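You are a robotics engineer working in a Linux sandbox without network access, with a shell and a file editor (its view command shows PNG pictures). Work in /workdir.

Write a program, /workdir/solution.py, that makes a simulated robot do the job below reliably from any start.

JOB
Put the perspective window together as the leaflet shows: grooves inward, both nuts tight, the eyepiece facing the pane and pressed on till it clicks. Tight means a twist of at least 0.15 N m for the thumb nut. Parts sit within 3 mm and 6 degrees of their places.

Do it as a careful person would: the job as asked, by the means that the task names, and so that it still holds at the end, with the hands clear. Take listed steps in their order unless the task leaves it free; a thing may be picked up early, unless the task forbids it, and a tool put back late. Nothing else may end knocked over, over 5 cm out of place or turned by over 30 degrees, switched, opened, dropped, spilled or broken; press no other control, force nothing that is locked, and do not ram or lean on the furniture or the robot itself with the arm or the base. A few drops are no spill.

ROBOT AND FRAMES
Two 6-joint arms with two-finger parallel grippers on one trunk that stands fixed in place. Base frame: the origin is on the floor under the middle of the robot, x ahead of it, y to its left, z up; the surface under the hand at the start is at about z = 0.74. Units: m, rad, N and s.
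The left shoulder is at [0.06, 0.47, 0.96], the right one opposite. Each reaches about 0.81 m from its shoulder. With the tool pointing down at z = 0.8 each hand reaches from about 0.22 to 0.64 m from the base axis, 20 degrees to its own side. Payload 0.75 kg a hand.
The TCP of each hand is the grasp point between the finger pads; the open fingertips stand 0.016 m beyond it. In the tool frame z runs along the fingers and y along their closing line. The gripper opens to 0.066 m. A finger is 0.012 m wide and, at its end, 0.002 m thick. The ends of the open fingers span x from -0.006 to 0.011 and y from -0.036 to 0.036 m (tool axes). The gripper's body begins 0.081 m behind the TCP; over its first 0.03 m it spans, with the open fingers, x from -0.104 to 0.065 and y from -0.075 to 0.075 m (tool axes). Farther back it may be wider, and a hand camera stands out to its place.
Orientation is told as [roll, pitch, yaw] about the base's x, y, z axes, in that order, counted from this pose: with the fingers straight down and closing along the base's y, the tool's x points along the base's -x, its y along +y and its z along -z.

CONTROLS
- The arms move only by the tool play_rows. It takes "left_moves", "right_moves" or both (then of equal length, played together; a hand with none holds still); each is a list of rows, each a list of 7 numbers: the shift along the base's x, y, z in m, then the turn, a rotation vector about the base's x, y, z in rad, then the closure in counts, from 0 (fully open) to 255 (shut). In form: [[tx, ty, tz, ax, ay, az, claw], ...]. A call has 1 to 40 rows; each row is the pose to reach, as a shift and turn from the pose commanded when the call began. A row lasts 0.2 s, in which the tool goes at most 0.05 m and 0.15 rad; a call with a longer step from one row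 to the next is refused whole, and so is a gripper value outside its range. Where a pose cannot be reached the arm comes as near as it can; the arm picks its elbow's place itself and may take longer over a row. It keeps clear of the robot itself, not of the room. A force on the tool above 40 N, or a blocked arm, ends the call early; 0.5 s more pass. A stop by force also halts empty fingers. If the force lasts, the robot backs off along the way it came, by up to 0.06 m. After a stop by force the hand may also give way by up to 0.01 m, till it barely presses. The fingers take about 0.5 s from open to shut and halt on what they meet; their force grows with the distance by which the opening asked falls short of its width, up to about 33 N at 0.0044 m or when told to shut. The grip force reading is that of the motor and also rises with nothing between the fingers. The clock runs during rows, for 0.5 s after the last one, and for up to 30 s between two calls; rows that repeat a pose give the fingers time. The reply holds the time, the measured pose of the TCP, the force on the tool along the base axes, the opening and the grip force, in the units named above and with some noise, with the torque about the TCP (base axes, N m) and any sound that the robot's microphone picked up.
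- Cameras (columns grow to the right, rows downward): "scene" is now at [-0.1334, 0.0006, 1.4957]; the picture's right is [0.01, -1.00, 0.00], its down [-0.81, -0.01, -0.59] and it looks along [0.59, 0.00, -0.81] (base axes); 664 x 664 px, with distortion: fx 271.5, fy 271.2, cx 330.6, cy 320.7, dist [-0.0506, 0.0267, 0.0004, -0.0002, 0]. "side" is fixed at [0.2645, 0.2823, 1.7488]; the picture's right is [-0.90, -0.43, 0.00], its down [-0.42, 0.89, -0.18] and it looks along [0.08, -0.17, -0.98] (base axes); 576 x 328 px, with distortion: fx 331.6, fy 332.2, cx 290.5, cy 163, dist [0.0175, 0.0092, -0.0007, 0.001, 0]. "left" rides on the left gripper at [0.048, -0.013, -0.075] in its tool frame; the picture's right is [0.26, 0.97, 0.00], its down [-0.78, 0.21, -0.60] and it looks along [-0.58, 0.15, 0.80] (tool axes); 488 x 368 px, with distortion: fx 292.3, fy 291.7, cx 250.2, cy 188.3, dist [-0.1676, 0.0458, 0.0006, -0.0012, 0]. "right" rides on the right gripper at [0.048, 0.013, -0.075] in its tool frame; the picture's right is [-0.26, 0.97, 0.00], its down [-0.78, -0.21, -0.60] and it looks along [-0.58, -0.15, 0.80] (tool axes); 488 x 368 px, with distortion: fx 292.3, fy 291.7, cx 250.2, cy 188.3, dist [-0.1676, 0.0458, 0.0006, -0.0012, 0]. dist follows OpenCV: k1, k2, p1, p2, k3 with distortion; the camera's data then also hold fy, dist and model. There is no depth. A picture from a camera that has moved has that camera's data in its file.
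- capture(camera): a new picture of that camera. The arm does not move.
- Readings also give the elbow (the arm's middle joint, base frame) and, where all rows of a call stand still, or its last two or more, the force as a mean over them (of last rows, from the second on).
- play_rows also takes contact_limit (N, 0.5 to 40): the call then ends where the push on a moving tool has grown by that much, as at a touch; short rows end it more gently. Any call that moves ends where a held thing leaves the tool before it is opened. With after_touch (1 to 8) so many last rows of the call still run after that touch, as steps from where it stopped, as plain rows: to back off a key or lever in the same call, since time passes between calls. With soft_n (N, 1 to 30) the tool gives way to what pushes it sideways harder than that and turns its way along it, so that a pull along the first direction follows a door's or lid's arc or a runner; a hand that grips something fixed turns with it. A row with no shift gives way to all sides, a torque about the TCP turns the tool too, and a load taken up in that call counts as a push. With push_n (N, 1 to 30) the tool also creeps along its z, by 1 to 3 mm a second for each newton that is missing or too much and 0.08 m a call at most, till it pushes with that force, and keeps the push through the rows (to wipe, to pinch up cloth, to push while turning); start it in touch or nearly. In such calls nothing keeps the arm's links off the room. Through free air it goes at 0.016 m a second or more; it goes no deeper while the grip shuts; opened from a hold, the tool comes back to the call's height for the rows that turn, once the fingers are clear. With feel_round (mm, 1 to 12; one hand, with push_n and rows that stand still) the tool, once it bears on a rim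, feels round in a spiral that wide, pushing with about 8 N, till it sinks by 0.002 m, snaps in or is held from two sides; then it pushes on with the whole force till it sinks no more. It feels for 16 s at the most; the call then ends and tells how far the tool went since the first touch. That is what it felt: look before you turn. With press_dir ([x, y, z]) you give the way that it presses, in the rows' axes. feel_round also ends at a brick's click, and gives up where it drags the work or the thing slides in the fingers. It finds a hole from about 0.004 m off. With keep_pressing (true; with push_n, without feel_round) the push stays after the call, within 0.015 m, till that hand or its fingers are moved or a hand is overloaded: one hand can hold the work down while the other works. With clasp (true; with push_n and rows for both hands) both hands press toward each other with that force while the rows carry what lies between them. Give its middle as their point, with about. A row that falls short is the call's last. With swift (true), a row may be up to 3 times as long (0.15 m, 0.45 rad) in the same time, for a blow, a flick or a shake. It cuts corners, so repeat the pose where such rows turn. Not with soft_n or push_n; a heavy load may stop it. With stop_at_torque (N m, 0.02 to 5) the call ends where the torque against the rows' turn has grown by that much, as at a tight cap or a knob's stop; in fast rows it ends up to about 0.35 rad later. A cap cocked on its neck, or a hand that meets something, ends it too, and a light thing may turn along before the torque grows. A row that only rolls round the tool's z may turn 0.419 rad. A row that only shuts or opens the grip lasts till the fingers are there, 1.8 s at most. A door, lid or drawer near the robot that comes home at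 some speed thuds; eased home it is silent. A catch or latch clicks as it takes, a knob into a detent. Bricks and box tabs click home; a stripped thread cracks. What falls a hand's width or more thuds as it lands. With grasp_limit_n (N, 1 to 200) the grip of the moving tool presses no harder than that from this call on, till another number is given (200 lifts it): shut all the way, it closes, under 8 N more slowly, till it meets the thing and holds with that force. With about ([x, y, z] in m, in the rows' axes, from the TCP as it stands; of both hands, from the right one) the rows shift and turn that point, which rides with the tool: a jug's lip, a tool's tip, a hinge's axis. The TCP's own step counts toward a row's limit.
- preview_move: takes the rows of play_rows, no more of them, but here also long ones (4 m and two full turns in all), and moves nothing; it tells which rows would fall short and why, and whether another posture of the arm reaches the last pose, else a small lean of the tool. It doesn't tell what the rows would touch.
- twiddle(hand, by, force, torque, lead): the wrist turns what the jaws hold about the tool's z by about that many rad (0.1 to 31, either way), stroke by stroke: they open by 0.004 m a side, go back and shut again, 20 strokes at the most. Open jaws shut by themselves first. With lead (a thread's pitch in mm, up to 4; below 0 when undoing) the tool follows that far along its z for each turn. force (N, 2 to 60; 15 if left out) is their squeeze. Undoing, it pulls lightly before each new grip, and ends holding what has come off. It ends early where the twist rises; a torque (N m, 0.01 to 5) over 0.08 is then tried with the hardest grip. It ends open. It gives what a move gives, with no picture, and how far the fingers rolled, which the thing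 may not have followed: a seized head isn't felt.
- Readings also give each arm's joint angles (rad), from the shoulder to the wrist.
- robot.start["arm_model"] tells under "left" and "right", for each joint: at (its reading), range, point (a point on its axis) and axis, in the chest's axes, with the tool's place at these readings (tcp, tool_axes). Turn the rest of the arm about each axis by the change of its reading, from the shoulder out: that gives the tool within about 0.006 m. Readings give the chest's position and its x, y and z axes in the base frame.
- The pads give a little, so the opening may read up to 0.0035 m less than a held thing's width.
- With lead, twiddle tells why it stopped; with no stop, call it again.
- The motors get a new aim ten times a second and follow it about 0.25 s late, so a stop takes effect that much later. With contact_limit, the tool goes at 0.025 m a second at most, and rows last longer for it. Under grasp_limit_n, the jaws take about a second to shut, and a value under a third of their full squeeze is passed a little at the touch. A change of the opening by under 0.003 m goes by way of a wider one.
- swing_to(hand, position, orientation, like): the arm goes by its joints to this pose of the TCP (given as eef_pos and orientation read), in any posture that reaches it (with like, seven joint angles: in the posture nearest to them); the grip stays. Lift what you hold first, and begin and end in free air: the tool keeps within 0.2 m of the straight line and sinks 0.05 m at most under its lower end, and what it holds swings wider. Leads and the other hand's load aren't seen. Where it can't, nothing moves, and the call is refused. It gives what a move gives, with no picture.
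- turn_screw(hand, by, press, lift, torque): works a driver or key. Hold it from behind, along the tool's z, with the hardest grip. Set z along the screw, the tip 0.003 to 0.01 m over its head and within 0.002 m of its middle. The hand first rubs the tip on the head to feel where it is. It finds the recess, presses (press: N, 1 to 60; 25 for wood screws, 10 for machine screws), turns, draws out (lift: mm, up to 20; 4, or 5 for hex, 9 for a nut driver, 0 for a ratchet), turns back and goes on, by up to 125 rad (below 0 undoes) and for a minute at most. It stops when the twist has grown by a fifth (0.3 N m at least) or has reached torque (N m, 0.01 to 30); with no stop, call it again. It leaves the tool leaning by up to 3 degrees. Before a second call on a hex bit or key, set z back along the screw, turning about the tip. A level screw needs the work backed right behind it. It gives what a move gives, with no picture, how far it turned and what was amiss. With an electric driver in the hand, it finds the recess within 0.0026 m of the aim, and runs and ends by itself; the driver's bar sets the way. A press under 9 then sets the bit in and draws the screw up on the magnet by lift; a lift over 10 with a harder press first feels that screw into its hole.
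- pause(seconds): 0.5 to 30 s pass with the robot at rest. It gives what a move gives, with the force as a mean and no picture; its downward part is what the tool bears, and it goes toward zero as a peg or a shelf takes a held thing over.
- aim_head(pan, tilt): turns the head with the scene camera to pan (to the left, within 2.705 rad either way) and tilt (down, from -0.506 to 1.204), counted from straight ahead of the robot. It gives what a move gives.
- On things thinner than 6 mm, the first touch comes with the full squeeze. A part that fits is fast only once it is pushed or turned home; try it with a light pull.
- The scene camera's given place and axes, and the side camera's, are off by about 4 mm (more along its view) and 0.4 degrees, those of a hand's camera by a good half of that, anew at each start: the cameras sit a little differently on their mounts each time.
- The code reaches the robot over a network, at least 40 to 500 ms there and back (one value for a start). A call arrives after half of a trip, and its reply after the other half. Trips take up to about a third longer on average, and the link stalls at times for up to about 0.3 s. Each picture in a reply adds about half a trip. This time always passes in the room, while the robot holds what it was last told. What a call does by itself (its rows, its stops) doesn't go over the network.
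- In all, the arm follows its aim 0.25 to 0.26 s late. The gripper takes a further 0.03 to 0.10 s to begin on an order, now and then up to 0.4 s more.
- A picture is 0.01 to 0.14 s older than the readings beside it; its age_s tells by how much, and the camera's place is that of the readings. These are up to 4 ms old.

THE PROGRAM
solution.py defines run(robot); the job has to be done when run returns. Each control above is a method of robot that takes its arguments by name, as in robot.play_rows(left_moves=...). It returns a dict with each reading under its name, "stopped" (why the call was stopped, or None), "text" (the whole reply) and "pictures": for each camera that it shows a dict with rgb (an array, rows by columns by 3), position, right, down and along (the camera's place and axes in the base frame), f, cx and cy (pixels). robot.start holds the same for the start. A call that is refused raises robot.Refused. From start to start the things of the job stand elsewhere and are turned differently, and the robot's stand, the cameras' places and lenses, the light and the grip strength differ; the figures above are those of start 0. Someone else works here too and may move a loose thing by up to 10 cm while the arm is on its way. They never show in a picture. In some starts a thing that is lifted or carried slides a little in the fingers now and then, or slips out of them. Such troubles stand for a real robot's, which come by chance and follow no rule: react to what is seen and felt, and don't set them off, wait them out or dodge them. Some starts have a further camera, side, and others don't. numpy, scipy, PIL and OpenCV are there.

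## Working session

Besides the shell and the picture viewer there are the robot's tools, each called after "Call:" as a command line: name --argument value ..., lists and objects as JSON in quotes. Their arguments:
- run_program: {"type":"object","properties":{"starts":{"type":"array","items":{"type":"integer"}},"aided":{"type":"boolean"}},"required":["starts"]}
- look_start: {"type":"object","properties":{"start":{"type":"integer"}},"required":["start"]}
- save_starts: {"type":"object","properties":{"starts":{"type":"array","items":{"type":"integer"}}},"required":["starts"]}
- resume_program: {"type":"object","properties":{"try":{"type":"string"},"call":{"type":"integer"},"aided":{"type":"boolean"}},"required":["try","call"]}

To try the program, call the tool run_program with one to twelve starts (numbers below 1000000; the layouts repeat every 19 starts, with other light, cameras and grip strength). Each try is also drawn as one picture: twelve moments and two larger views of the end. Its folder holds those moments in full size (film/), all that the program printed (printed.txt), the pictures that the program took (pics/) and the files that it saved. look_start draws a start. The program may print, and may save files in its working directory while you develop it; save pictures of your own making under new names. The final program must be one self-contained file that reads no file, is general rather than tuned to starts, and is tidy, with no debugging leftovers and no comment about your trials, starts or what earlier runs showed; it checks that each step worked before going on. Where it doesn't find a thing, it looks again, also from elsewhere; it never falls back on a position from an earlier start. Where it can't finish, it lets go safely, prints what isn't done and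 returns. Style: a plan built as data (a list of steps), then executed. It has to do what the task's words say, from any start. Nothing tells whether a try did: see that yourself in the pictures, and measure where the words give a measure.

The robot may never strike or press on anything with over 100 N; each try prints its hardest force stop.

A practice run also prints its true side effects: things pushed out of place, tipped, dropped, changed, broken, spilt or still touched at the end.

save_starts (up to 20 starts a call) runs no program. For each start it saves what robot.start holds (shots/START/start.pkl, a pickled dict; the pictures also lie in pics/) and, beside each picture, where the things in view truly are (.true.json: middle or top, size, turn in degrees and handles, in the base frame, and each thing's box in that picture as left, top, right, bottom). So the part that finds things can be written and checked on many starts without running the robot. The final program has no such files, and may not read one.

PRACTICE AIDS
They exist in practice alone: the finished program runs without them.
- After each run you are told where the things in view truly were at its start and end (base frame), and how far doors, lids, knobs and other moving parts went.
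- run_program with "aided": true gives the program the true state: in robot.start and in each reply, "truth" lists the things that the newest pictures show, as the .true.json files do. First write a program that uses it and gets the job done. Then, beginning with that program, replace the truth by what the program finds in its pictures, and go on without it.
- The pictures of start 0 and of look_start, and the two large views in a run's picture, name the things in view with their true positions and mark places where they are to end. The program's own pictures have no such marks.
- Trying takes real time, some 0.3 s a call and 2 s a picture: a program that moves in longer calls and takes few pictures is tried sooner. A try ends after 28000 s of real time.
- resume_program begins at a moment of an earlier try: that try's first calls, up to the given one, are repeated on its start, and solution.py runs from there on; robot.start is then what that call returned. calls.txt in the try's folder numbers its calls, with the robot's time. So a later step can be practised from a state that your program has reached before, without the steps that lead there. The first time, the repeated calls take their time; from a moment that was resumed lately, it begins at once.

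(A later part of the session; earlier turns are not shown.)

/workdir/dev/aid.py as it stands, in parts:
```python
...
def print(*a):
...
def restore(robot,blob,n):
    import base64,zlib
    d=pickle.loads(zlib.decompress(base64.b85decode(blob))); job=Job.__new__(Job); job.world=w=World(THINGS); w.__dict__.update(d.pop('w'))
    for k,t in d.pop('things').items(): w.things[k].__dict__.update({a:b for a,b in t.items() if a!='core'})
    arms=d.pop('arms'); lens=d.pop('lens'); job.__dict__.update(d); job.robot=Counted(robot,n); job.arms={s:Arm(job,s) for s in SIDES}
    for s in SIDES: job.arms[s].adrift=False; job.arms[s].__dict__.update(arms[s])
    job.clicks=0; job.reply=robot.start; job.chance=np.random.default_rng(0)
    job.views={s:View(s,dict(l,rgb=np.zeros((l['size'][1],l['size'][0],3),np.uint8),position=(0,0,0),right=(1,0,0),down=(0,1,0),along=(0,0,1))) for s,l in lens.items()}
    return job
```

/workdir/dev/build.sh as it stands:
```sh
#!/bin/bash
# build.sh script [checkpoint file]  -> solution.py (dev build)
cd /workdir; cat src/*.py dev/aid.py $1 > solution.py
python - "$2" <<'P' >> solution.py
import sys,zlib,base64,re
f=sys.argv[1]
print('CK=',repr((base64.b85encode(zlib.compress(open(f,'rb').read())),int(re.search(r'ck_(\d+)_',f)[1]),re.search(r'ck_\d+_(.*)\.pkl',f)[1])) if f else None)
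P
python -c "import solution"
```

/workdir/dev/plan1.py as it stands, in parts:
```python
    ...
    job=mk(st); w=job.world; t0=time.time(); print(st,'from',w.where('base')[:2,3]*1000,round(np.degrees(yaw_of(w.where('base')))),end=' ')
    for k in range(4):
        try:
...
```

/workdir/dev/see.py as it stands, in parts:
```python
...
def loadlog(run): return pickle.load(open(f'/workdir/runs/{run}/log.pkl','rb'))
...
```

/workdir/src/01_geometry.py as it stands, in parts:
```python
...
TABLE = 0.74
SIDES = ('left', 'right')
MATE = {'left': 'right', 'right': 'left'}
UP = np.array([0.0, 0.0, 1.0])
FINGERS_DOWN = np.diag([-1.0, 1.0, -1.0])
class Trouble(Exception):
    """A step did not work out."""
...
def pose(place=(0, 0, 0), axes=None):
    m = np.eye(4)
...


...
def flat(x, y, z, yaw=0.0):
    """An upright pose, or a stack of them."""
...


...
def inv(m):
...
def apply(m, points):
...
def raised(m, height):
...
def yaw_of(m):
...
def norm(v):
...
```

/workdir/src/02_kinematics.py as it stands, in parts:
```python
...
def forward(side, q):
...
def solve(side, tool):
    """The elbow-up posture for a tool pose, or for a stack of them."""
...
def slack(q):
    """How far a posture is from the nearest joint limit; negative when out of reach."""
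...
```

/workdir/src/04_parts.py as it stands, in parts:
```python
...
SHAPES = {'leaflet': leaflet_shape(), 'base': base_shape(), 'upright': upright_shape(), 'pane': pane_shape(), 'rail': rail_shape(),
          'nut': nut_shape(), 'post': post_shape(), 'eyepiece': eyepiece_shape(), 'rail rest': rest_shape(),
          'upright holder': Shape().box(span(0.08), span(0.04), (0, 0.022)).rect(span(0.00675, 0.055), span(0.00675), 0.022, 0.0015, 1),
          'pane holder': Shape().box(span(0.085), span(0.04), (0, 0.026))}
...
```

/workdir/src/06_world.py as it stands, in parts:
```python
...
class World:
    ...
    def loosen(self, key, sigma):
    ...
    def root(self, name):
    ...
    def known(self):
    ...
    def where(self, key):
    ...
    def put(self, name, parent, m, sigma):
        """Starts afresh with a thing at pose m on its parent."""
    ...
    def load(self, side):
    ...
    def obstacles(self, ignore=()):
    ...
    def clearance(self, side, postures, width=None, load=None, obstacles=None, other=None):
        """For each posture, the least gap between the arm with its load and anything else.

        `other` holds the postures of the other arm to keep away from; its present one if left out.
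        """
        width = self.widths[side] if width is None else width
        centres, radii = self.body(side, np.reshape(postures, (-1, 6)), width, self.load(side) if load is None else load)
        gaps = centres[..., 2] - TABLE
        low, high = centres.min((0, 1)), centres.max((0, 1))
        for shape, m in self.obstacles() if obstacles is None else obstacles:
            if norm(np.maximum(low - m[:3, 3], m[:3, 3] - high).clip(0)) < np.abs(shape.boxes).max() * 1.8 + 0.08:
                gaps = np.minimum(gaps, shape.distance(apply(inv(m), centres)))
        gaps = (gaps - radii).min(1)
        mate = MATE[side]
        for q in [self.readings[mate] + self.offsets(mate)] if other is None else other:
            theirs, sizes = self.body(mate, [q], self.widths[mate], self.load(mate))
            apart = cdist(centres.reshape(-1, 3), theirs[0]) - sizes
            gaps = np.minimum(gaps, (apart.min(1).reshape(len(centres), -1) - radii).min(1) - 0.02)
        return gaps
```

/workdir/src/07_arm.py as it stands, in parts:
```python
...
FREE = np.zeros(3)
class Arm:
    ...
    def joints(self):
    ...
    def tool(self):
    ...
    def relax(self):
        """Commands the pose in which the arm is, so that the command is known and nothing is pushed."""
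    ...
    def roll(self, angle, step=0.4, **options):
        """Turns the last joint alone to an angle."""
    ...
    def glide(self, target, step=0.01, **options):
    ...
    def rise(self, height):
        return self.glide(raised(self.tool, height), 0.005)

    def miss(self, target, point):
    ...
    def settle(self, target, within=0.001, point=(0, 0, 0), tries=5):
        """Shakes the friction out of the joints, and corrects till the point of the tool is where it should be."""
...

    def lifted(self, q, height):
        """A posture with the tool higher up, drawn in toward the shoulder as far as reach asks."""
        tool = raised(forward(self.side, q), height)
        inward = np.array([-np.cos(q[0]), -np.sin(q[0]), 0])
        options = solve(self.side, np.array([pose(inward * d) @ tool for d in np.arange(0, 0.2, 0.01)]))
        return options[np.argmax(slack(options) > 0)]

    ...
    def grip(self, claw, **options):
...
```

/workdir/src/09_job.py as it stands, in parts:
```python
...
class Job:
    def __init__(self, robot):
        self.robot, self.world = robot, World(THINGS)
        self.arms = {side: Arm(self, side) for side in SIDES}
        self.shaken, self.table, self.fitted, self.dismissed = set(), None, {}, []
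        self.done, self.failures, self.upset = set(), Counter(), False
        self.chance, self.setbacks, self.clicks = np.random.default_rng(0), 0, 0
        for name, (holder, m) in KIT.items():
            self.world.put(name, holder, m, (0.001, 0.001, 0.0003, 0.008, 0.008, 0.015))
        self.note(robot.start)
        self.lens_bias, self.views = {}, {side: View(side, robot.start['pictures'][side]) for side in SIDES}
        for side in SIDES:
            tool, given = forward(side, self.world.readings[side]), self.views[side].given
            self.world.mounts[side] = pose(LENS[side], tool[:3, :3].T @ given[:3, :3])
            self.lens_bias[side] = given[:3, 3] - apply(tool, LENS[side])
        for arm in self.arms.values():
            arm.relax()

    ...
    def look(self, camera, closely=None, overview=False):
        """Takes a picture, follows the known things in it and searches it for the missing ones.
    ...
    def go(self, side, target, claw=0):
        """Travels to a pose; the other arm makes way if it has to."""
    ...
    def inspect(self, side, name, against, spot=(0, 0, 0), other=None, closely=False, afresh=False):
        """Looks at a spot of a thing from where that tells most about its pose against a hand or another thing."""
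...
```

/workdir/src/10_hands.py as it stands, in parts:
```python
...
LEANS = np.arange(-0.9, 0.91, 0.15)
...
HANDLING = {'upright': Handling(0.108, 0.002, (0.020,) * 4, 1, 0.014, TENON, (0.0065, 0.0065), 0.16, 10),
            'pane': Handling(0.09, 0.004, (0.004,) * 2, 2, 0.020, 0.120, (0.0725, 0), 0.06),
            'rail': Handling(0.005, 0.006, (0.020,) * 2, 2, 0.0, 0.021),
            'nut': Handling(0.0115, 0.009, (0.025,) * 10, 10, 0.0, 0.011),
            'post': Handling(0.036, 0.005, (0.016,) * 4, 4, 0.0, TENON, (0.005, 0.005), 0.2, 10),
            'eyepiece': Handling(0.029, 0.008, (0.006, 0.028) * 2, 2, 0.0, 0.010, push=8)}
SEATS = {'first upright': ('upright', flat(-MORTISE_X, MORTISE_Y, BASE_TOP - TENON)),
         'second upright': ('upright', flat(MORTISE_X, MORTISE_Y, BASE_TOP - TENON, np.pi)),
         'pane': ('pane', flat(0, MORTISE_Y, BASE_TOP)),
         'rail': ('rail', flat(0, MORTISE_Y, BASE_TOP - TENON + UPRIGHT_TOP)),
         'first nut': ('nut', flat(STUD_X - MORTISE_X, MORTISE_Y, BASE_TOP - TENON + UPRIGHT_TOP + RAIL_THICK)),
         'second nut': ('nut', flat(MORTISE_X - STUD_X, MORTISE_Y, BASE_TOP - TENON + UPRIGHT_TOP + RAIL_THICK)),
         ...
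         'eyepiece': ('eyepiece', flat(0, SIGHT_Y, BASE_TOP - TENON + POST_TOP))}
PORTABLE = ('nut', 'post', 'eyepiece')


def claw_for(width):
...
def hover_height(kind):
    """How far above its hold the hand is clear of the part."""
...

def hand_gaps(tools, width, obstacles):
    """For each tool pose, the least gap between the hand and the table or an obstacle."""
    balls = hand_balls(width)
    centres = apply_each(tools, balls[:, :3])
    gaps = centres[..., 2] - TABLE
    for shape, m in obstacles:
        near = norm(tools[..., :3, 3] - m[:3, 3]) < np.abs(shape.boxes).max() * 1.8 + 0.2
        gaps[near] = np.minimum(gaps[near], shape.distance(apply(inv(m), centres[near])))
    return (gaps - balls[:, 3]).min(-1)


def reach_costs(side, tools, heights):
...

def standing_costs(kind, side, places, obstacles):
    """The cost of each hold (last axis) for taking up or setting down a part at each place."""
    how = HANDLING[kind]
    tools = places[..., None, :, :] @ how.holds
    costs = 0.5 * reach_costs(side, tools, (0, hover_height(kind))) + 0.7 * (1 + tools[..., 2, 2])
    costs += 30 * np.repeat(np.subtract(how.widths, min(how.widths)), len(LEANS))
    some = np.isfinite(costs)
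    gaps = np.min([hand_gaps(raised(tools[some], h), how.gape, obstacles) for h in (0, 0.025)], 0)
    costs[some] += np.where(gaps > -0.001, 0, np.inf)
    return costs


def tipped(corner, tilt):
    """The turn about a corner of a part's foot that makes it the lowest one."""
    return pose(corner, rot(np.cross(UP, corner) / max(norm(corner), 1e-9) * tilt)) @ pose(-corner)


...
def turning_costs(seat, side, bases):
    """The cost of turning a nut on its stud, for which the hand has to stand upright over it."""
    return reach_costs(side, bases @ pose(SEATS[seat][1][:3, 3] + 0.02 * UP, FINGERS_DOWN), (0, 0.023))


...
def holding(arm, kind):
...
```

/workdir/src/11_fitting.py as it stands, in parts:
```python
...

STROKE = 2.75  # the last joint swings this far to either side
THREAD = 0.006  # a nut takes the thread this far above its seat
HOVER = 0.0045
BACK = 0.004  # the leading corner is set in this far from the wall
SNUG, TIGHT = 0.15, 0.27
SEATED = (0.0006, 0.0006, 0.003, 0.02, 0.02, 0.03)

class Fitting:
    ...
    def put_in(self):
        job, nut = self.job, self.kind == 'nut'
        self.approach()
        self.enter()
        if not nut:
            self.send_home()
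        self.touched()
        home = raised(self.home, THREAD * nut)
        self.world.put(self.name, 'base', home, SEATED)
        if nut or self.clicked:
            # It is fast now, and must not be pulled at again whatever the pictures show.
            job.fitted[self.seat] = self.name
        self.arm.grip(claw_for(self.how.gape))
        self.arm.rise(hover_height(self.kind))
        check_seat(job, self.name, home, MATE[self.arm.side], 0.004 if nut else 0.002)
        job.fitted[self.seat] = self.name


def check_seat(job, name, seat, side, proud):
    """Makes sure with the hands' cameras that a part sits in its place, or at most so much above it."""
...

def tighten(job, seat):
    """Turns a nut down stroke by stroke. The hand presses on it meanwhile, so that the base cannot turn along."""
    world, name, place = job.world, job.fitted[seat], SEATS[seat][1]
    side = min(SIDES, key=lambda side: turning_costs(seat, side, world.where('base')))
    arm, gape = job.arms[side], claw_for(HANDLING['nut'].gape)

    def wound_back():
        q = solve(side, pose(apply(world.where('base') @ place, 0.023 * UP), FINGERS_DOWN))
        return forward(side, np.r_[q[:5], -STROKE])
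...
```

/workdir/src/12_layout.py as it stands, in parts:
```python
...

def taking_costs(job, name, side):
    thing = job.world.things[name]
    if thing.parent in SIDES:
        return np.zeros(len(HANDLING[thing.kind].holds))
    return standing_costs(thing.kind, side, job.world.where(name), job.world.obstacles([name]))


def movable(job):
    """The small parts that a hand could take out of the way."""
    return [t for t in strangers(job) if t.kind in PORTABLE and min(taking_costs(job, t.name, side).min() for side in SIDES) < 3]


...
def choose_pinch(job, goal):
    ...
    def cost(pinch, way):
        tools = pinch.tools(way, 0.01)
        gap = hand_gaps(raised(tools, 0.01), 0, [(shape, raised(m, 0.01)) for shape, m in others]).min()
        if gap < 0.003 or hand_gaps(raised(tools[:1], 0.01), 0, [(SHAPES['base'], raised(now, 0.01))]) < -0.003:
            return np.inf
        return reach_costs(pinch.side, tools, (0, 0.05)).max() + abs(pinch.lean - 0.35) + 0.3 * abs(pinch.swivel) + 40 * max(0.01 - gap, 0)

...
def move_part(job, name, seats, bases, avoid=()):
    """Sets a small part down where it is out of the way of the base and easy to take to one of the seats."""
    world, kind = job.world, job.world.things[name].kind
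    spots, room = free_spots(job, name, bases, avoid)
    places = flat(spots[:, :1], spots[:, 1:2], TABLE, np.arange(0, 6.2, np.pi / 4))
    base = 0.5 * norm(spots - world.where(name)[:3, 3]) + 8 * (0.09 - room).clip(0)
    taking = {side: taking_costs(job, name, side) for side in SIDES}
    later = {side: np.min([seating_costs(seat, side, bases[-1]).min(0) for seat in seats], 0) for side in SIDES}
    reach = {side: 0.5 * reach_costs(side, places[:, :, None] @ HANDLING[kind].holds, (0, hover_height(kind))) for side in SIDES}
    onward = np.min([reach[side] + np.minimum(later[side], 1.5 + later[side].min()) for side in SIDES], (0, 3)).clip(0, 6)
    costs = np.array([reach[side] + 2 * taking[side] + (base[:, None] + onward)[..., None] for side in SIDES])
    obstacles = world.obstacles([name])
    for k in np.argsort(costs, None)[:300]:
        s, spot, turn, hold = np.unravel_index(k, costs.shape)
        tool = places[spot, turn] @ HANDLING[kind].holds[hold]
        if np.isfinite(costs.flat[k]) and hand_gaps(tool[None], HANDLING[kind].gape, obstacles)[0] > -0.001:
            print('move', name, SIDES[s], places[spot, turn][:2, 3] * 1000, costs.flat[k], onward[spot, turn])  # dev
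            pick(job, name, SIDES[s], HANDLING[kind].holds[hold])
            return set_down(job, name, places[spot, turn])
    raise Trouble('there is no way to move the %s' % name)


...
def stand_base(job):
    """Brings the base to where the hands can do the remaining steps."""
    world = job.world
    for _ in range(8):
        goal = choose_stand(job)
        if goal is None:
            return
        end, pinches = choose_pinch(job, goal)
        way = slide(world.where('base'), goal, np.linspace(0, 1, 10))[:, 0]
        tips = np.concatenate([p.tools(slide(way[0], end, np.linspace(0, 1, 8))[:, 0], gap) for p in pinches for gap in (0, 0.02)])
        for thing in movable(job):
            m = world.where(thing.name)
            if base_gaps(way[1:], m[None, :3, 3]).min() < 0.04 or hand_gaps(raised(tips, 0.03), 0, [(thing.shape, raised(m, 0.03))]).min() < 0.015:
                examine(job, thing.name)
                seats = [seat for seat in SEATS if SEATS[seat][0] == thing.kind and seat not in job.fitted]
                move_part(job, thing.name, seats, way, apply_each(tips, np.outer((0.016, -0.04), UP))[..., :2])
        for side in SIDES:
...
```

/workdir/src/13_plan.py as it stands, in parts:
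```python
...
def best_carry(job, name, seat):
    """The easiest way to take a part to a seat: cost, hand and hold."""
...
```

```bash
cd /workdir; cp -r src bak/src_1430; python - <<'P'
from dev.ed import *
sub('11',"""STROKE = 2.75  # the last joint swings this far to either side
THREAD = 0.006  # a nut takes the thread this far above its seat
""","""STROKE = 2.5  # the last joint swings this far to either side
THREAD = 0.006  # a nut takes the thread this far above its seat
PITCH = 0.001
""")
sub('11',"SNUG, TIGHT = 0.15, 0.27\n","SNUG, TIGHT = 0.15, 0.18  # the twists that end a long stroke and a short one\n")
sub('11',"""        if nut or self.clicked:
            # It is fast now""","""        job.proud[self.seat] = THREAD * nut
        if nut or self.clicked:
            # It is fast now""")
cut('11',"def tighten(job, seat):",None,'''class Tightening:
    """Turns a nut down stroke by stroke. The hand presses on it meanwhile, so that the base cannot turn along."""

    def __init__(self, job, seat):
        self.job, self.world, self.seat, self.name = job, job.world, seat, job.fitted[seat]
        self.arm = job.arms[min(SIDES, key=lambda side: turning_costs(seat, side, job.world.where('base')))]
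        self.gape = claw_for(HANDLING['nut'].gape)

    @property
    def place(self):
        """Where the nut is on the base by now."""
        return raised(SEATS[self.seat][1], max(self.job.proud[self.seat], 0))

    @property
    def wound_back(self):
        q = solve(self.arm.side, pose(apply(self.world.where('base') @ self.place, TURNING_HEIGHT * UP), FINGERS_DOWN))
        return forward(self.arm.side, np.r_[q[:5], -STROKE])

    def come_down(self):
        job, side = self.job, self.arm.side
        self.world.put(self.name, 'base', self.place, SEATED)
        job.go(side, raised(self.wound_back, 0.018), self.gape)
        seen = {**job.look(side), **job.look(MATE[side])}
        if 'base' not in seen and 'base' not in job.inspect(MATE[side], 'base', side, afresh=True):
            raise Trouble('the base is not recognised from above')
        self.arm.glide(raised(self.wound_back, 0.001))

    def stroke(self, angle, step, torque):
        """Tells whether the twist has risen by that torque; if so the hand is drawn back."""
        arm = self.arm
        if norm(self.wound_back[:3, 3] - arm.tool[:3, 3]) > 0.0018:
            arm.settle(self.wound_back, 0.0015, tries=3)
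        arm.grip(255, grasp_limit_n=200)
        if not holding(arm, 'nut'):
            raise Trouble('the fingers did not close on the %s' % self.name)
        arm.relax()
        arm.work([(arm.tool, -10 * UP, 4)])
        begun = arm.joints[5]
        reply = arm.roll(arm.aim[5] + angle, step, stop_at_torque=torque)
        print('     stroke', torque, round(self.job.proud[self.seat] * 1000, 2), (arm.tool[:3, 3] - self.wound_back[:3, 3]) * 1000, round(arm.joints[5] - begun, 2), arm.width, reply[arm.side + '_torque'][2], reply[arm.side + '_force'][2], bool(reply['stopped']), reply.get('heard', ''))  # dev
        self.job.proud[self.seat] -= PITCH * (arm.joints[5] - begun) / (2 * np.pi)
        if not reply['stopped']:
            arm.relax()
            arm.grip(claw_for(0.038))
            arm.roll(-STROKE)
            return False
        arm.grip(self.gape)
        arm.rise(0.025)
        self.world.loosen('base', (0.004, 0.004, 0, 0, 0, 0.05))
        if 'torque' not in reply['stopped']:
            raise Trouble('the hand was stopped at the %s' % self.name)
        return True


def tighten(job, seat):
    """Long strokes run the nut down till the twist rises; a short, slow one with a new grip has to confirm that."""
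    work, snug = Tightening(job, seat), False
    work.come_down()
    for _ in range(24):
        short = snug or job.proud[seat] <= 0
        if work.stroke(0.9, 0.05, TIGHT) if short else work.stroke(2 * STROKE, 0.15, SNUG):
            if snug:
                return check_seat(job, work.name, SEATS[seat][1], MATE[work.arm.side], 0.0013)
            snug = True
            work.come_down()
        elif job.proud[seat] > PITCH / 2:
            snug = False
    raise Trouble('the %s does not get tight' % work.name)


''')
sub('10',"""    return reach_costs(side, bases @ pose(SEATS[seat][1][:3, 3] + 0.02 * UP, FINGERS_DOWN), (0, 0.023))""",
"""    return reach_costs(side, bases @ pose(SEATS[seat][1][:3, 3] + TURNING_HEIGHT * UP, FINGERS_DOWN), (-0.003, 0.021))""")
sub('10',"PORTABLE = ('nut', 'post', 'eyepiece')\n","PORTABLE = ('nut', 'post', 'eyepiece')\nTURNING_HEIGHT = 0.0235  # of the TCP above the foot of a nut that it turns\n")
sub('09',"""self.shaken, self.table, self.fitted, self.dismissed = set(), None, {}, []
""","""self.shaken, self.table, self.dismissed = set(), None, []
        self.fitted, self.proud = {}, {}  # for each filled seat its part, and how far that still has to go down
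""")
sub('10','''def hand_gaps(tools, width, obstacles):
    """For each tool pose, the least gap between the hand and the table or an obstacle."""''','''def hand_gaps(tools, width, obstacles, floor=TABLE):
    """For each tool pose, the least gap between the hand and the floor under it or an obstacle."""''')
sub('10',"gaps = centres[..., 2] - TABLE\n    for shape, m in obstacles:\n        near","gaps = centres[..., 2] - floor\n    for shape, m in obstacles:\n        near")
cut('10',"def standing_costs(","def tipped(",'''def neighbour_costs(world, name, tools):
    """A cost for how near the open hand comes, on its way down, to things that have nothing to do with a part."""
    kin = [t.name for t in world.known() if world.root(t.name) == world.root(name)]
    width = HANDLING[world.things[name].kind].gape
    gaps = np.min([hand_gaps(raised(tools, h), width, world.obstacles(kin), 0) for h in (0, 0.015, 0.03)], 0)
    return np.where(gaps > 0.001, 200 * (0.011 - gaps).clip(0), np.inf)


def taking_costs(job, name, side):
    """The cost of each hold for taking a part up."""
    world, thing = job.world, job.world.things[name]
    how = HANDLING[thing.kind]
    if thing.parent in SIDES:
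        return np.zeros(len(how.holds))
    tools = world.where(name) @ how.holds
    costs = 0.5 * reach_costs(side, tools, (0, hover_height(thing.kind))) + 0.7 * (1 + tools[..., 2, 2])
    costs += 30 * np.repeat(np.subtract(how.widths, min(how.widths)), len(LEANS))
    some = np.isfinite(costs)
    gaps = np.min([hand_gaps(raised(tools[some], h), how.gape, world.obstacles([name])) for h in (0, 0.025)], 0)
    costs[some] += np.where(gaps > -0.001, neighbour_costs(world, name, tools[some]), np.inf)
    return costs


''')
cut('12',"def taking_costs(job","def movable(","")
sub('12',"""        gap = hand_gaps(raised(tools, 0.01), 0, [(shape, raised(m, 0.01)) for shape, m in others]).min()
        if gap < 0.003 or hand_gaps(raised(tools[:1], 0.01), 0, [(SHAPES['base'], raised(now, 0.01))]) < -0.003:""",
"""        gap = hand_gaps(tools, 0, others, TABLE - 0.01).min()
        if gap < 0.003 or hand_gaps(tools[:1], 0, [(SHAPES['base'], now)], 0) < -0.003:""")
sub('12',"hand_gaps(raised(tips, 0.03), 0, [(thing.shape, raised(m, 0.03))]).min() < 0.015","hand_gaps(tips, 0, [(thing.shape, m)], 0).min() < 0.015")
sub('12',"""        if np.isfinite(costs.flat[k]) and hand_gaps(tool[None], HANDLING[kind].gape, obstacles)[0] > -0.001:""",
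"""        if np.isfinite(costs.flat[k]) and neighbour_costs(world, name, tool[None])[0] < 0.5:""")
sub('12',"    obstacles = world.obstacles([name])\n    for k in","    for k in")
sub('07',"""        return self.glide(raised(self.tool, height), 0.005)
""","""        heights = np.linspace(0, height, int(height / 0.005) + 3)[1:]
        return self.work([(forward(self.side, self.lifted(self.joints, h, -0.1)), FREE, 1) for h in heights])
""")
sub('07',"def lifted(self, q, height):","def lifted(self, q, height, least=0.0):")
sub('07',"np.argmax(slack(options) > 0)]","np.argmax(slack(options) > least)]")
P
grep -n "standing_costs" src/*.py dev/*.py; cat src/02_kinematics.py; sed -i 's/job.clicks=0; job.reply/job.clicks=0; job.__dict__.setdefault("proud",{s:0.006 for s in SEATS}); job.reply/' dev/aid.py; dev/build.sh dev/full.py; cat dev/plan1.py dev/ck.py
```

```text
# ---------------------------------------------------------------- the arms' build

UPPER_ARM, FOREARM, HAND = 0.30585, 0.3000, 0.19975
CRANK = 0.1985
SHOULDER = {'left': np.array([0.06, 0.47, 0.96]), 'right': np.array([0.06, -0.47, 0.96])}
LENS = {'left': (0.048, -0.013, -0.075), 'right': (0.048, 0.013, -0.075)}
JOINT_LOW = np.array([-2.2, -1.5, 0.42, -2.6, 0.25, -2.95])
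JOINT_HIGH = np.array([2.2, 1.15, 2.85, 2.6, 2.12, 2.95])
FLANGE = np.array([[0.0, 0, 1], [0, 1, 0], [-1, 0, 0]])
OPEN = 0.066


def chain(side, q):
    """Elbow, wrist, tool pose and the six joint axes; q may be a stack of postures."""
    q = np.asarray(q)
    waist = spin(2, q[..., 0])
    upper = waist @ spin(1, q[..., 1] + CRANK - np.pi / 2)
    fore = upper @ spin(1, q[..., 2] - CRANK)
    rolled = fore @ spin(0, q[..., 3])
    bent = rolled @ spin(1, q[..., 4])
    elbow = SHOULDER[side] + upper[..., 0] * UPPER_ARM
    wrist = elbow + fore[..., 0] * FOREARM
    tool = np.zeros(q.shape[:-1] + (4, 4))
    tool[..., :3, :3] = bent @ spin(0, q[..., 5]) @ FLANGE
    tool[..., :3, 3] = wrist + bent[..., 0] * HAND
    tool[..., 3, 3] = 1
    axes = (waist[..., 2], waist[..., 1], waist[..., 1], fore[..., 0], rolled[..., 1], bent[..., 0])
    return elbow, wrist, tool, axes


def forward(side, q):
    return chain(side, q)[2]


def joint_twists(side, q):
    elbow, wrist, _, axes = chain(side, q)
    points = (SHOULDER[side], SHOULDER[side], elbow, wrist, wrist, wrist)
    return np.vstack([np.cross(points, axes).T, np.transpose(axes)])


def solve(side, tool):
    """The elbow-up posture for a tool pose, or for a stack of them."""
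    w = tool[..., :3, 3] - tool[..., :3, 2] * HAND - SHOULDER[side]
    cos = (np.sum(w * w, -1) - UPPER_ARM ** 2 - FOREARM ** 2) / (2 * UPPER_ARM * FOREARM)
    bend = np.arccos(np.clip(cos, -1, 1))
    waist = np.arctan2(w[..., 1], w[..., 0])
    rise = (np.arctan2(w[..., 2], norm(w[..., :2]))
            + np.arctan2(FOREARM * np.sin(bend), UPPER_ARM + FOREARM * np.cos(bend)))
    m = spin(1, rise - bend) @ spin(2, -waist) @ tool[..., :3, :3]
    roll = np.arctan2(m[..., 1, 2], -m[..., 2, 2])
    pitch = np.arccos(np.clip(m[..., 0, 2], -1, 1))
    m = spin(1, -pitch) @ spin(0, -roll) @ m
    return np.stack([waist, np.pi / 2 - rise - CRANK, bend + CRANK, roll, pitch,
                     np.arctan2(m[..., 2, 1], m[..., 1, 1])], -1)


def slack(q):
    """How far a posture is from the nearest joint limit; negative when out of reach."""
    return np.minimum(q - JOINT_LOW, JOINT_HIGH - q).min(-1)


def strain(q):
    """A cost that grows as a posture nears its limits, and is infinite beyond them."""
    gaps = np.minimum(q - JOINT_LOW, JOINT_HIGH - q)
    cost = np.sum((1 - gaps / [0.3, 0.3, 0.5, 0.3, 0.35, 0.3]).clip(0) ** 2, -1) + 0.1 * q[..., 3] ** 2 + 0.02 * q[..., 5] ** 2
    return np.where(gaps.min(-1) > 0, cost, np.inf)


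from dev.det0 import *
import solution; from builtins import print; solution.print=lambda *a:print(*a,end=" ")
Arm.relax=lambda s:None
def mk(st):
    s,v,tr=load(st)
    class R: start=s
    job=Job(R); w=job.world; ch=Chart(v,v.given); job.table=ch.patch('table').equations; w.put('leaflet',None,flat(.65,0,TABLE,-np.pi/2),np.zeros(6))
    for n,h in (('upright 2','upright holder'),('pane','pane holder'),('rail','rail rest')):
        if h not in tr: tr[h]=flat(*tr[n][:2,3],TABLE,yaw_of(tr[n]))
    for n in w.missing(): w.put(n,None,tr.get(n,flat(.6,.5,TABLE)),np.zeros(6)+.001)
    return job
if __name__=='__main__':
  for st in map(int,sys.argv[1:]):
    job=mk(st); w=job.world; t0=time.time(); print(st,'from',w.where('base')[:2,3]*1000,round(np.degrees(yaw_of(w.where('base')))),end=' ')
    for k in range(4):
        try:
            g=choose_stand(job)
            if g is None: break
            end,grips=choose_pinch(job,g); way=slide(w.where('base'),g,np.linspace(0,1,10))[:,0]
            print('      pinch to',end[:2,3]*1000,round(np.degrees(yaw_of(end))),[(p.swivel,p.lean) for p in grips],grips[0].line[:2,3]*1000,'in way',[t.name for t in strangers(job) if t.kind in PORTABLE and base_gaps(way[1:],w.where(t.name)[None,:3,3]).min()<.04],f'{time.time()-t0:.0f}s',end=' ')
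            w.put('base',None,end,np.zeros(6)+.001)
        except Trouble as e: print('TROUBLE',e); break
from dev.see import *
import glob,re,base64,zlib
class Dummy:
    start={}
    class Refused(Exception): pass
def cks(run): return sorted(glob.glob(f'/workdir/runs/{run}/ck_*'),key=lambda f:int(re.search(r'ck_(\d+)_',f)[1]))
def load(f):
    job=restore(Dummy(),base64.b85encode(zlib.compress(open(f,'rb').read())),0); job.failures=Counter(); return job
def plot(job,extra=(),name='/tmp/p.png'):
    im=np.full((700,1300,3),255,np.uint8); P=lambda p:(int(650-p[1]*1000),int(850-p[0]*1000))
    for t in job.world.known():
        for p in apply(job.world.where(t.name),t.shape.skin(0.004)): cv2.circle(im,P(p),1,(0,0,0),-1)
        cv2.putText(im,t.name,P(job.world.where(t.name)[:3,3]),0,.45,(0,0,255),1)
    for m in extra:
        for p in apply(m,SHAPES['base'].skin(0.004)): cv2.circle(im,P(p),1,(255,0,0),-1)
    g=grid((0.15,0.85,0.003),(-0.65,0.65,0.003)); 
    for p in g[abs(inset(job.table,g))<0.0015]: cv2.circle(im,P(p),1,(0,160,0),-1)
    if name: cv2.imwrite(name,im)
    return im
```

```bash
cd /workdir; cat > /tmp/t1.py <<'P'
from dev.plan1 import *
for st in range(19):
    job=mk(st); w=job.world; out=[]
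    for t in w.known():
        if t.kind in HANDLING:
            c=np.array([taking_costs(job,t.name,s) for s in SIDES]); k=c.argmin()%c.shape[1]
            n=neighbour_costs(w,t.name,w.where(t.name)@HANDLING[t.kind].holds)
            out.append(f"{t.name[:2]}{t.name[-1]} {c.min():.1f}/{n[k]:.1f}/{np.mean(n>0.2):.1f}")
    print(st,' | '.join(out))
P
python /tmp/t1.py; python - <<'P'
from dev.ck import *
job=load(cks('036_start128')[8]); print(cks('036_start128')[8]); w=job.world
for s in SIDES:
    c=taking_costs(job,'nut 2',s); print(s,c.min(),c.argmin())
print(best_carry(job,'nut 2','second nut'))
print(w.where('post')[:2,3],w.where('nut 2')[:2,3])
P
```

```text
0 ral 0.0/0.0/0.0 | up1 0.0/0.0/0.0 | up2 0.0/0.0/0.0 | pae 0.0/0.0/0.0 | nu1 0.0/0.0/0.4 | nu2 0.0/0.0/0.1 | pot 0.0/0.0/0.0 | eye 0.0/0.0/0.5
1 ral 0.1/0.0/0.2 | up1 0.0/0.0/0.0 | up2 0.0/0.0/0.0 | pae 0.0/0.0/0.0 | nu1 0.0/0.0/0.5 | nu2 0.0/0.0/0.1 | pot 0.0/0.0/0.6 | eye 0.0/0.0/0.1
2 ral 0.0/0.0/0.0 | up1 0.0/0.0/0.0 | up2 0.0/0.0/0.0 | pae 0.0/0.0/0.0 | nu1 0.2/0.0/0.8 | nu2 0.0/0.0/0.1 | pot 0.0/0.0/0.0 | eye 0.0/0.0/0.1
3 ral 0.0/0.0/0.1 | up1 0.0/0.0/0.0 | up2 0.0/0.0/0.0 | pae 0.1/0.0/0.2 | nu1 0.1/0.0/0.6 | nu2 0.0/0.0/0.8 | pot 0.1/0.0/0.2 | eye 0.0/0.0/0.1
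4 ral 0.0/0.0/0.0 | up1 0.0/0.0/0.0 | up2 0.0/0.0/0.0 | pae 0.0/0.0/0.0 | nu1 0.0/0.0/0.6 | nu2 0.0/0.0/0.4 | pot 0.0/0.0/0.1 | eye 0.0/0.0/0.2
5 ral 0.0/0.0/0.0 | up1 0.0/0.0/0.0 | up2 0.0/0.0/0.0 | pae 0.0/0.0/0.0 | nu1 0.0/0.0/0.5 | nu2 0.0/0.0/0.2 | pot 0.0/0.0/0.0 | eye 0.0/0.0/0.1
6 ral 0.0/0.0/0.0 | up1 0.0/0.0/0.0 | up2 0.0/0.0/0.0 | pae 0.0/0.0/0.0 | nu1 0.0/0.0/0.9 | nu2 0.0/0.0/0.3 | pot 0.5/0.1/1.0 | eye 0.2/0.0/0.2
7 ral 0.0/0.0/0.0 | up1 0.0/0.0/0.0 | up2 0.0/0.0/0.0 | pae 0.0/0.0/0.0 | nu1 0.0/0.0/0.3 | nu2 0.0/0.0/0.2 | pot 0.0/0.0/0.3 | eye 1.2/0.9/0.9
8 ral 0.0/0.0/0.0 | up1 0.0/0.0/0.0 | up2 0.0/0.0/0.0 | pae 0.0/0.0/0.0 | nu1 0.0/0.0/0.2 | nu2 0.0/0.0/0.1 | pot 0.0/0.0/0.2 | eye 0.0/0.0/0.2
9 ral 0.0/0.0/0.0 | up1 0.0/0.0/0.0 | up2 0.0/0.0/0.0 | pae 0.0/0.0/0.0 | nu1 0.0/0.0/0.1 | nu2 0.0/0.0/0.6 | pot 0.0/0.0/0.0 | eye 0.3/0.0/0.4
10 ral 0.0/0.0/0.0 | up1 0.0/0.0/0.0 | up2 0.0/0.0/0.0 | pae 0.0/0.0/0.0 | nu1 0.0/0.0/0.8 | nu2 0.0/0.0/0.2 | pot 0.0/0.0/0.1 | eye 0.7/0.0/0.3
11 ral 0.0/0.0/0.0 | up1 0.0/0.0/0.0 | up2 0.0/0.0/0.0 | pae 0.0/0.0/0.0 | nu1 0.0/0.0/0.3 | nu2 0.0/0.0/0.3 | pot 0.1/0.0/0.4 | eye 0.0/0.0/0.1
12 ral 0.0/0.0/0.1 | up1 0.0/0.0/0.0 | up2 0.0/0.0/0.0 | pae 0.0/0.0/0.0 | nu1 0.0/0.0/0.2 | nu2 0.0/0.0/0.1 | pot 0.0/0.0/0.1 | eye 0.0/0.0/0.5
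13 ral 0.0/0.0/0.0 | up1 0.0/0.0/0.0 | up2 0.0/0.0/0.0 | pae 0.0/0.0/0.0 | nu1 0.0/0.0/0.3 | nu2 0.0/0.0/0.6 | pot 0.0/0.0/0.0 | eye 0.0/0.0/0.2
14 ral 0.0/0.0/0.2 | up1 0.0/0.0/0.0 | up2 0.0/0.0/0.0 | pae 0.0/0.0/0.0 | nu1 0.0/0.0/0.2 | nu2 0.0/0.0/0.8 | pot 0.0/0.0/0.1 | eye 0.0/0.0/0.4
15 ral 0.1/0.0/0.3 | up1 0.0/0.0/0.0 | up2 0.0/0.0/0.0 | pae 0.0/0.0/0.0 | nu1 0.0/0.0/0.2 | nu2 0.0/0.0/0.1 | pot 0.0/0.0/0.5 | eye 0.0/0.0/0.2
16 ral 0.0/0.0/0.0 | up1 0.0/0.0/0.0 | up2 0.0/0.0/0.0 | pae 0.0/0.0/0.0 | nu1 0.0/0.0/0.8 | nu2 0.0/0.0/0.7 | pot 0.0/0.0/0.7 | eye 0.1/0.0/0.7
17 ral 0.0/0.0/0.0 | up1 0.0/0.0/0.0 | up2 0.0/0.0/0.0 | pae 0.0/0.0/0.0 | nu1 0.0/0.0/0.3 | nu2 0.0/0.0/0.6 | pot 0.0/0.0/0.2 | eye 0.0/0.0/0.5
18 ral 0.0/0.0/0.0 | up1 0.0/0.0/0.0 | up2 0.0/0.0/0.0 | pae 0.0/0.0/0.0 | nu1 0.0/0.0/0.4 | nu2 0.0/0.0/0.5 | pot 0.0/0.0/0.3 | eye 0.0/0.0/0.1
/workdir/runs/036_start128/ck_291_8.pkl
left 0.07156077365492554 87
right 7.150019777597434e-05 123
(np.float64(0.07845580488445986), 'right', array([[-0.8,  0.6,  0.1, -0. ],
       [ 0.6,  0.8, -0.1,  0. ],
       [-0.1,  0. , -1. ,  0. ],
       [ 0. ,  0. ,  0. ,  1. ]]))
[0.5 0.1] [ 0.3 -0.1]
```

```bash
cd /workdir; grep -n "neighbour_costs\|class Tightening\|proud" src/*.py | cut -c1-140; grep -a "checkpoint\|carry\|move " runs/036_start128/debug.txt | head -30; python - <<'P'
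from dev.ck import *
np.set_printoptions(precision=3)
for f in cks('036_start128')[6:7]:
    job=load(f); print(f); w=job.world
    for n in ('nut 1','nut 2'):
        print(n,w.where(n)[:2,3],'post',w.where('post')[:2,3])
        c,s,h=best_carry(job,n,'first nut'); print(c,s,h[:3,2],neighbour_costs(w,n,(w.where(n)@h)[None]))
P
```

```text
src/09_job.py:19:        self.fitted, self.proud = {}, {}  # for each filled seat its part, and how far that still has to go down
src/10_hands.py:76:def neighbour_costs(world, name, tools):
src/10_hands.py:95:    costs[some] += np.where(gaps > -0.001, neighbour_costs(world, name, tools[some]), np.inf)
src/11_fitting.py:184:        job.proud[self.seat] = THREAD * nut
src/11_fitting.py:194:def check_seat(job, name, seat, side, proud):
src/11_fitting.py:205:            if norm(off[:2]) < 0.0025 and off[2] < proud and norm(off[3:]) < 0.08:
src/11_fitting.py:214:class Tightening:
src/11_fitting.py:225:        return raised(SEATS[self.seat][1], max(self.job.proud[self.seat], 0))
src/11_fitting.py:253:        print('     stroke', torque, round(self.job.proud[self.seat] * 1000, 2), (arm.tool[:3, 3] - self.wound_back[:3
src/11_fitting.py:254:        self.job.proud[self.seat] -= PITCH * (arm.joints[5] - begun) / (2 * np.pi)
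src/11_fitting.py:273:        short = snug or job.proud[seat] <= 0
src/11_fitting.py:279:        elif job.proud[seat] > PITCH / 2:
src/12_layout.py:202:        if np.isfinite(costs.flat[k]) and neighbour_costs(world, name, tool[None])[0] < 0.5:
== checkpoint 0 call 2 t 2.1
== checkpoint 1 call 14 t 36.9
move nut 1 left [375. 200.] 0.041443255933990536 0.005722986035496636
move eyepiece right [ 275. -225.] 0.16225119155675 0.008456089741301904
== checkpoint 2 call 63 t 175.8
carry upright 2 left 0.1 [-0.3  0.  -1. ]
== checkpoint 3 call 93 t 258.6
carry upright 1 left 0.03 [ 0.  0. -1.]
== checkpoint 4 call 128 t 338.6
carry pane right 0.02 [-0.  0. -1.]
== checkpoint 5 call 165 t 427.8
carry rail right 0.04 [ 0.1 -0.  -1. ]
== checkpoint 6 call 194 t 499.2
carry nut 2 left 0.17 [-0.1 -0.3 -1. ]
== checkpoint 7 call 220 t 555.5
== checkpoint 8 call 291 t 780.7
carry nut 1 left 0.01 [ 0.  0. -1.]
== checkpoint 9 call 314 t 832.9
== checkpoint 10 call 377 t 1033.2
== checkpoint 10 call 385 t 1053.9
== checkpoint 10 call 409 t 1114.6
carry post left 0.26 [ 0.   0.3 -1. ]
== checkpoint 10 call 434 t 1176.8
/workdir/runs/036_start128/ck_194_6.pkl
nut 1 [0.37  0.201] post [0.463 0.146]
0.19942129267056574 left [-0.091  0.281 -0.955] [0.]
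nut 2 [0.499 0.157] post [0.463 0.146]
0.18548648767685 left [ 0.091 -0.281 -0.955] [0.]
```

```bash
cd /workdir; python - <<'P'
from dev.ck import *
np.set_printoptions(precision=1,suppress=True)
job=load(cks('036_start128')[6]); w=job.world
c,s,h=best_carry(job,'nut 2','first nut'); tool=w.where('nut 2')@h
post=flat(.460,.143,TABLE,yaw_of(w.where('post')))
print('post foot/top in tool',apply(inv(tool),post[:3,3])*1000,apply(inv(tool),apply(post,(0,0,.058)))*1000)
for wd in (.049,.04,.03,.025):
    print(wd,[round(hand_gaps(raised(tool,hh)[None],wd,[(SHAPES['post'],post)],0)[0]*1000,1) for hh in (0,.01,.02,.03,.04)])
cs=pickle.load(open('runs/036_start128/calls.pkl','rb'))
for e in cs:
    r=e['r']
    if 499<r['t']<530: print(r['t'],e['c'],list(e['kw']),np.array(r['left_eef_pos'])*1000,np.array(r['left_orientation'])*57.3,r['left_width'],r['left_force'],r.get('heard'))
L=loadlog('036_start128')
for i,e in enumerate(L):
    if 490<e['t']<530: print(i,e['t'],e['cam'],[(t['name'],t['centre'],t['yaw']) for t in e.get('truth') or [] if t['name'] in('sight post','thumb nut')])
P
```

```text
post foot/top in tool [42.9  3.   7.5] [ 25.8   3.  -47.9]
0.049 [np.float64(15.7), np.float64(17.6), np.float64(20.7), np.float64(23.1), np.float64(26.1)]
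0.04 [np.float64(11.8), np.float64(13.6), np.float64(16.9), np.float64(19.5), np.float64(23.0)]
0.03 [np.float64(7.6), np.float64(9.2), np.float64(12.8), np.float64(15.9), np.float64(20.0)]
0.025 [np.float64(5.5), np.float64(7.0), np.float64(10.9), np.float64(14.3), np.float64(18.8)]
499.2 play_rows ['right_moves'] [ 189.3  155.  1074.6] [  3.4 -34.1 -68. ] 0.0658 [1.7, -1.6, -0.2] None
504.7 play_rows ['right_moves'] [ 189.2  155.  1074.6] [  3.5 -34.1 -68.1] 0.0658 [0.2, -2.8, 0.6] None
508.5 play_rows ['left_moves'] [469.3 174.6 857.8] [  2.2   0.  -37.9] 0.0658 [-10.3, 7.7, 0.1] None
513.6 play_rows ['left_moves'] [499.6 157.2 802.7] [  2.3 -18.1 -15.1] 0.0488 [-2.5, 3.0, 1.9] None
516.3 play_rows ['left_moves'] [498.3 157.2 762.9] [  2.1 -18.  -14.9] 0.0488 [2.2, -0.2, 2.7] None
518.8 play_rows ['left_moves'] [497.6 157.4 762.4] [  2.2 -17.7 -15.2] 0.0488 [-4.0, 3.6, 0.8] None
520.4 play_rows ['left_moves', 'grasp_limit_n'] [497.7 157.3 762.6] [  2.2 -17.7 -15.2] 0.0228 [-2.3, 3.3, 0.8] None
522.7 play_rows ['left_moves'] [495.9 158.5 786.2] [  2.5 -16.8 -15.2] 0.0228 [-1.6, 0.3, -6.1] None
528.9 play_rows ['left_moves'] [291.4 -92.3 957.5] [  2.8 -17.7 -55.9] 0.0228 [-4.0, 8.5, -2.7] None
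59 499.2 left [('sight post', [0.46, 0.143, 0.769], -1.0), ('thumb nut', [0.373, 0.203, 0.747], 144.0), ('thumb nut', [0.502, 0.16, 0.747], -121.0)]
60 508.5 left [('sight post', [0.46, 0.143, 0.769], -1.0), ('thumb nut', [0.373, 0.203, 0.747], 144.0), ('thumb nut', [0.502, 0.16, 0.747], -121.0)]
61 513.6 left [('sight post', [0.46, 0.143, 0.769], -1.0), ('thumb nut', [0.373, 0.203, 0.747], 144.0), ('thumb nut', [0.502, 0.16, 0.747], -121.0)]
62 522.7 left [('sight post', [0.463, 0.173, 0.748], -2.0), ('thumb nut', [0.373, 0.203, 0.747], 144.0), ('thumb nut', [0.5, 0.161, 0.771], -121.0)]
63 528.9 left [('sight post', [0.463, 0.173, 0.748], -2.0), ('thumb nut', [0.373, 0.203, 0.747], 144.0), ('thumb nut', [0.293, -0.095, 0.941], -163.0)]
```

```bash
cd /workdir; python - <<'P'
from dev.ed import *
cut('10',"def neighbour_costs(","def taking_costs(",'''def neighbour_costs(world, name, tools):
    """A cost for how near the hand comes, open and shut, to things that have nothing to do with a part."""
    how = HANDLING[world.things[name].kind]
    others = world.obstacles([t.name for t in world.known() if world.root(t.name) == world.root(name)])
    gaps = np.min([hand_gaps(raised(tools, h), width, others, 0) for h in (0, 0.025) for width in (how.gape, min(how.widths))], 0)
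    return np.where(gaps > 0.001, 200 * (0.012 - gaps).clip(0), np.inf)


''')
P
dev/build.sh dev/full.py; time python /tmp/t1.py; python - <<'P'
from dev.ck import *
np.set_printoptions(precision=3)
job=load(cks('036_start128')[6]); w=job.world
for n in ('nut 1','nut 2'):
    c,s,h=best_carry(job,n,'first nut'); print(n,c,s,h[:3,2],neighbour_costs(w,n,(w.where(n)@h)[None]))
P
```

```text
0 ral 0.0/0.0/0.1 | up1 0.0/0.0/0.0 | up2 0.0/0.0/0.0 | pae 0.0/0.0/0.0 | nu1 0.0/0.0/0.4 | nu2 0.0/0.0/0.1 | pot 0.0/0.0/0.0 | eye 0.0/0.0/0.5
1 ral 0.1/0.0/0.2 | up1 0.0/0.0/0.0 | up2 0.0/0.0/0.0 | pae 0.0/0.0/0.0 | nu1 0.0/0.0/0.5 | nu2 0.0/0.0/0.1 | pot 0.0/0.0/0.6 | eye 0.0/0.0/0.1
2 ral 0.0/0.0/0.0 | up1 0.0/0.0/0.0 | up2 0.0/0.0/0.0 | pae 0.0/0.0/0.0 | nu1 0.2/0.0/0.8 | nu2 0.0/0.0/0.1 | pot 0.0/0.0/0.0 | eye 0.0/0.0/0.1
3 ral 0.0/0.0/0.1 | up1 0.0/0.0/0.0 | up2 0.0/0.0/0.0 | pae 0.1/0.0/0.2 | nu1 0.1/0.0/0.6 | nu2 0.1/0.0/0.9 | pot 0.1/0.0/0.2 | eye 0.0/0.0/0.1
4 ral 0.0/0.0/0.0 | up1 0.0/0.0/0.0 | up2 0.0/0.0/0.0 | pae 0.0/0.0/0.0 | nu1 0.0/0.0/0.7 | nu2 0.0/0.0/0.4 | pot 0.0/0.0/0.1 | eye 0.0/0.0/0.2
5 ral 0.0/0.0/0.1 | up1 0.0/0.0/0.0 | up2 0.0/0.0/0.0 | pae 0.0/0.0/0.0 | nu1 0.0/0.0/0.5 | nu2 0.0/0.0/0.2 | pot 0.0/0.0/0.0 | eye 0.0/0.0/0.1
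6 ral 0.0/0.0/0.0 | up1 0.0/0.0/0.0 | up2 0.0/0.0/0.0 | pae 0.0/0.0/0.0 | nu1 0.0/0.0/0.9 | nu2 0.0/0.0/0.4 | pot 0.7/0.3/1.0 | eye 0.2/0.0/0.2
7 ral 0.0/0.0/0.0 | up1 0.0/0.0/0.0 | up2 0.0/0.0/0.0 | pae 0.0/0.0/0.0 | nu1 0.0/0.0/0.3 | nu2 0.0/0.0/0.2 | pot 0.0/0.0/0.4 | eye 1.4/1.1/0.9
8 ral 0.0/0.0/0.0 | up1 0.0/0.0/0.0 | up2 0.0/0.0/0.0 | pae 0.0/0.0/0.0 | nu1 0.0/0.0/0.2 | nu2 0.0/0.0/0.1 | pot 0.0/0.0/0.2 | eye 0.0/0.0/0.2
9 ral 0.0/0.0/0.0 | up1 0.0/0.0/0.0 | up2 0.0/0.0/0.0 | pae 0.0/0.0/0.0 | nu1 0.0/0.0/0.1 | nu2 0.0/0.0/0.6 | pot 0.0/0.0/0.0 | eye 0.3/0.0/0.4
10 ral 0.0/0.0/0.0 | up1 0.0/0.0/0.0 | up2 0.0/0.0/0.0 | pae 0.0/0.0/0.0 | nu1 0.0/0.0/0.8 | nu2 0.0/0.0/0.2 | pot 0.0/0.0/0.1 | eye 0.7/0.0/0.3
11 ral 0.0/0.0/0.0 | up1 0.0/0.0/0.0 | up2 0.0/0.0/0.0 | pae 0.0/0.0/0.0 | nu1 0.0/0.0/0.3 | nu2 0.0/0.0/0.3 | pot 0.1/0.0/0.4 | eye 0.0/0.0/0.1
12 ral 0.0/0.0/0.1 | up1 0.0/0.0/0.0 | up2 0.0/0.0/0.0 | pae 0.0/0.0/0.0 | nu1 0.0/0.0/0.2 | nu2 0.0/0.0/0.1 | pot 0.0/0.0/0.1 | eye 0.0/0.0/0.6
13 ral 0.0/0.0/0.0 | up1 0.0/0.0/0.0 | up2 0.0/0.0/0.0 | pae 0.0/0.0/0.0 | nu1 0.0/0.0/0.3 | nu2 0.0/0.0/0.6 | pot 0.0/0.0/0.0 | eye 0.0/0.0/0.2
14 ral 0.0/0.0/0.2 | up1 0.0/0.0/0.0 | up2 0.0/0.0/0.0 | pae 0.0/0.0/0.0 | nu1 0.0/0.0/0.2 | nu2 0.0/0.0/0.8 | pot 0.0/0.0/0.1 | eye 0.0/0.0/0.4
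15 ral 0.1/0.1/0.4 | up1 0.0/0.0/0.0 | up2 0.0/0.0/0.0 | pae 0.0/0.0/0.0 | nu1 0.0/0.0/0.2 | nu2 0.0/0.0/0.1 | pot 0.0/0.0/0.5 | eye 0.0/0.0/0.2
16 ral 0.0/0.0/0.0 | up1 0.0/0.0/0.0 | up2 0.0/0.0/0.0 | pae 0.0/0.0/0.0 | nu1 0.0/0.0/0.9 | nu2 0.0/0.0/0.8 | pot 0.0/0.0/0.8 | eye 0.1/0.0/0.8
17 ral 0.0/0.0/0.0 | up1 0.0/0.0/0.0 | up2 0.0/0.0/0.0 | pae 0.0/0.0/0.0 | nu1 0.0/0.0/0.3 | nu2 0.0/0.0/0.6 | pot 0.0/0.0/0.2 | eye 0.0/0.0/0.6
18 ral 0.0/0.0/0.0 | up1 0.0/0.0/0.0 | up2 0.0/0.0/0.0 | pae 0.0/0.0/0.0 | nu1 0.0/0.0/0.4 | nu2 0.0/0.0/0.5 | pot 0.0/0.0/0.3 | eye 0.0/0.0/0.1
nut 1 0.19942129267056574 left [-0.091  0.281 -0.955] [0.]
nut 2 0.46452278005284686 left [-0.091  0.281 -0.955] [0.]
real	0m55.470s
user	0m54.848s
sys	0m9.015s
```

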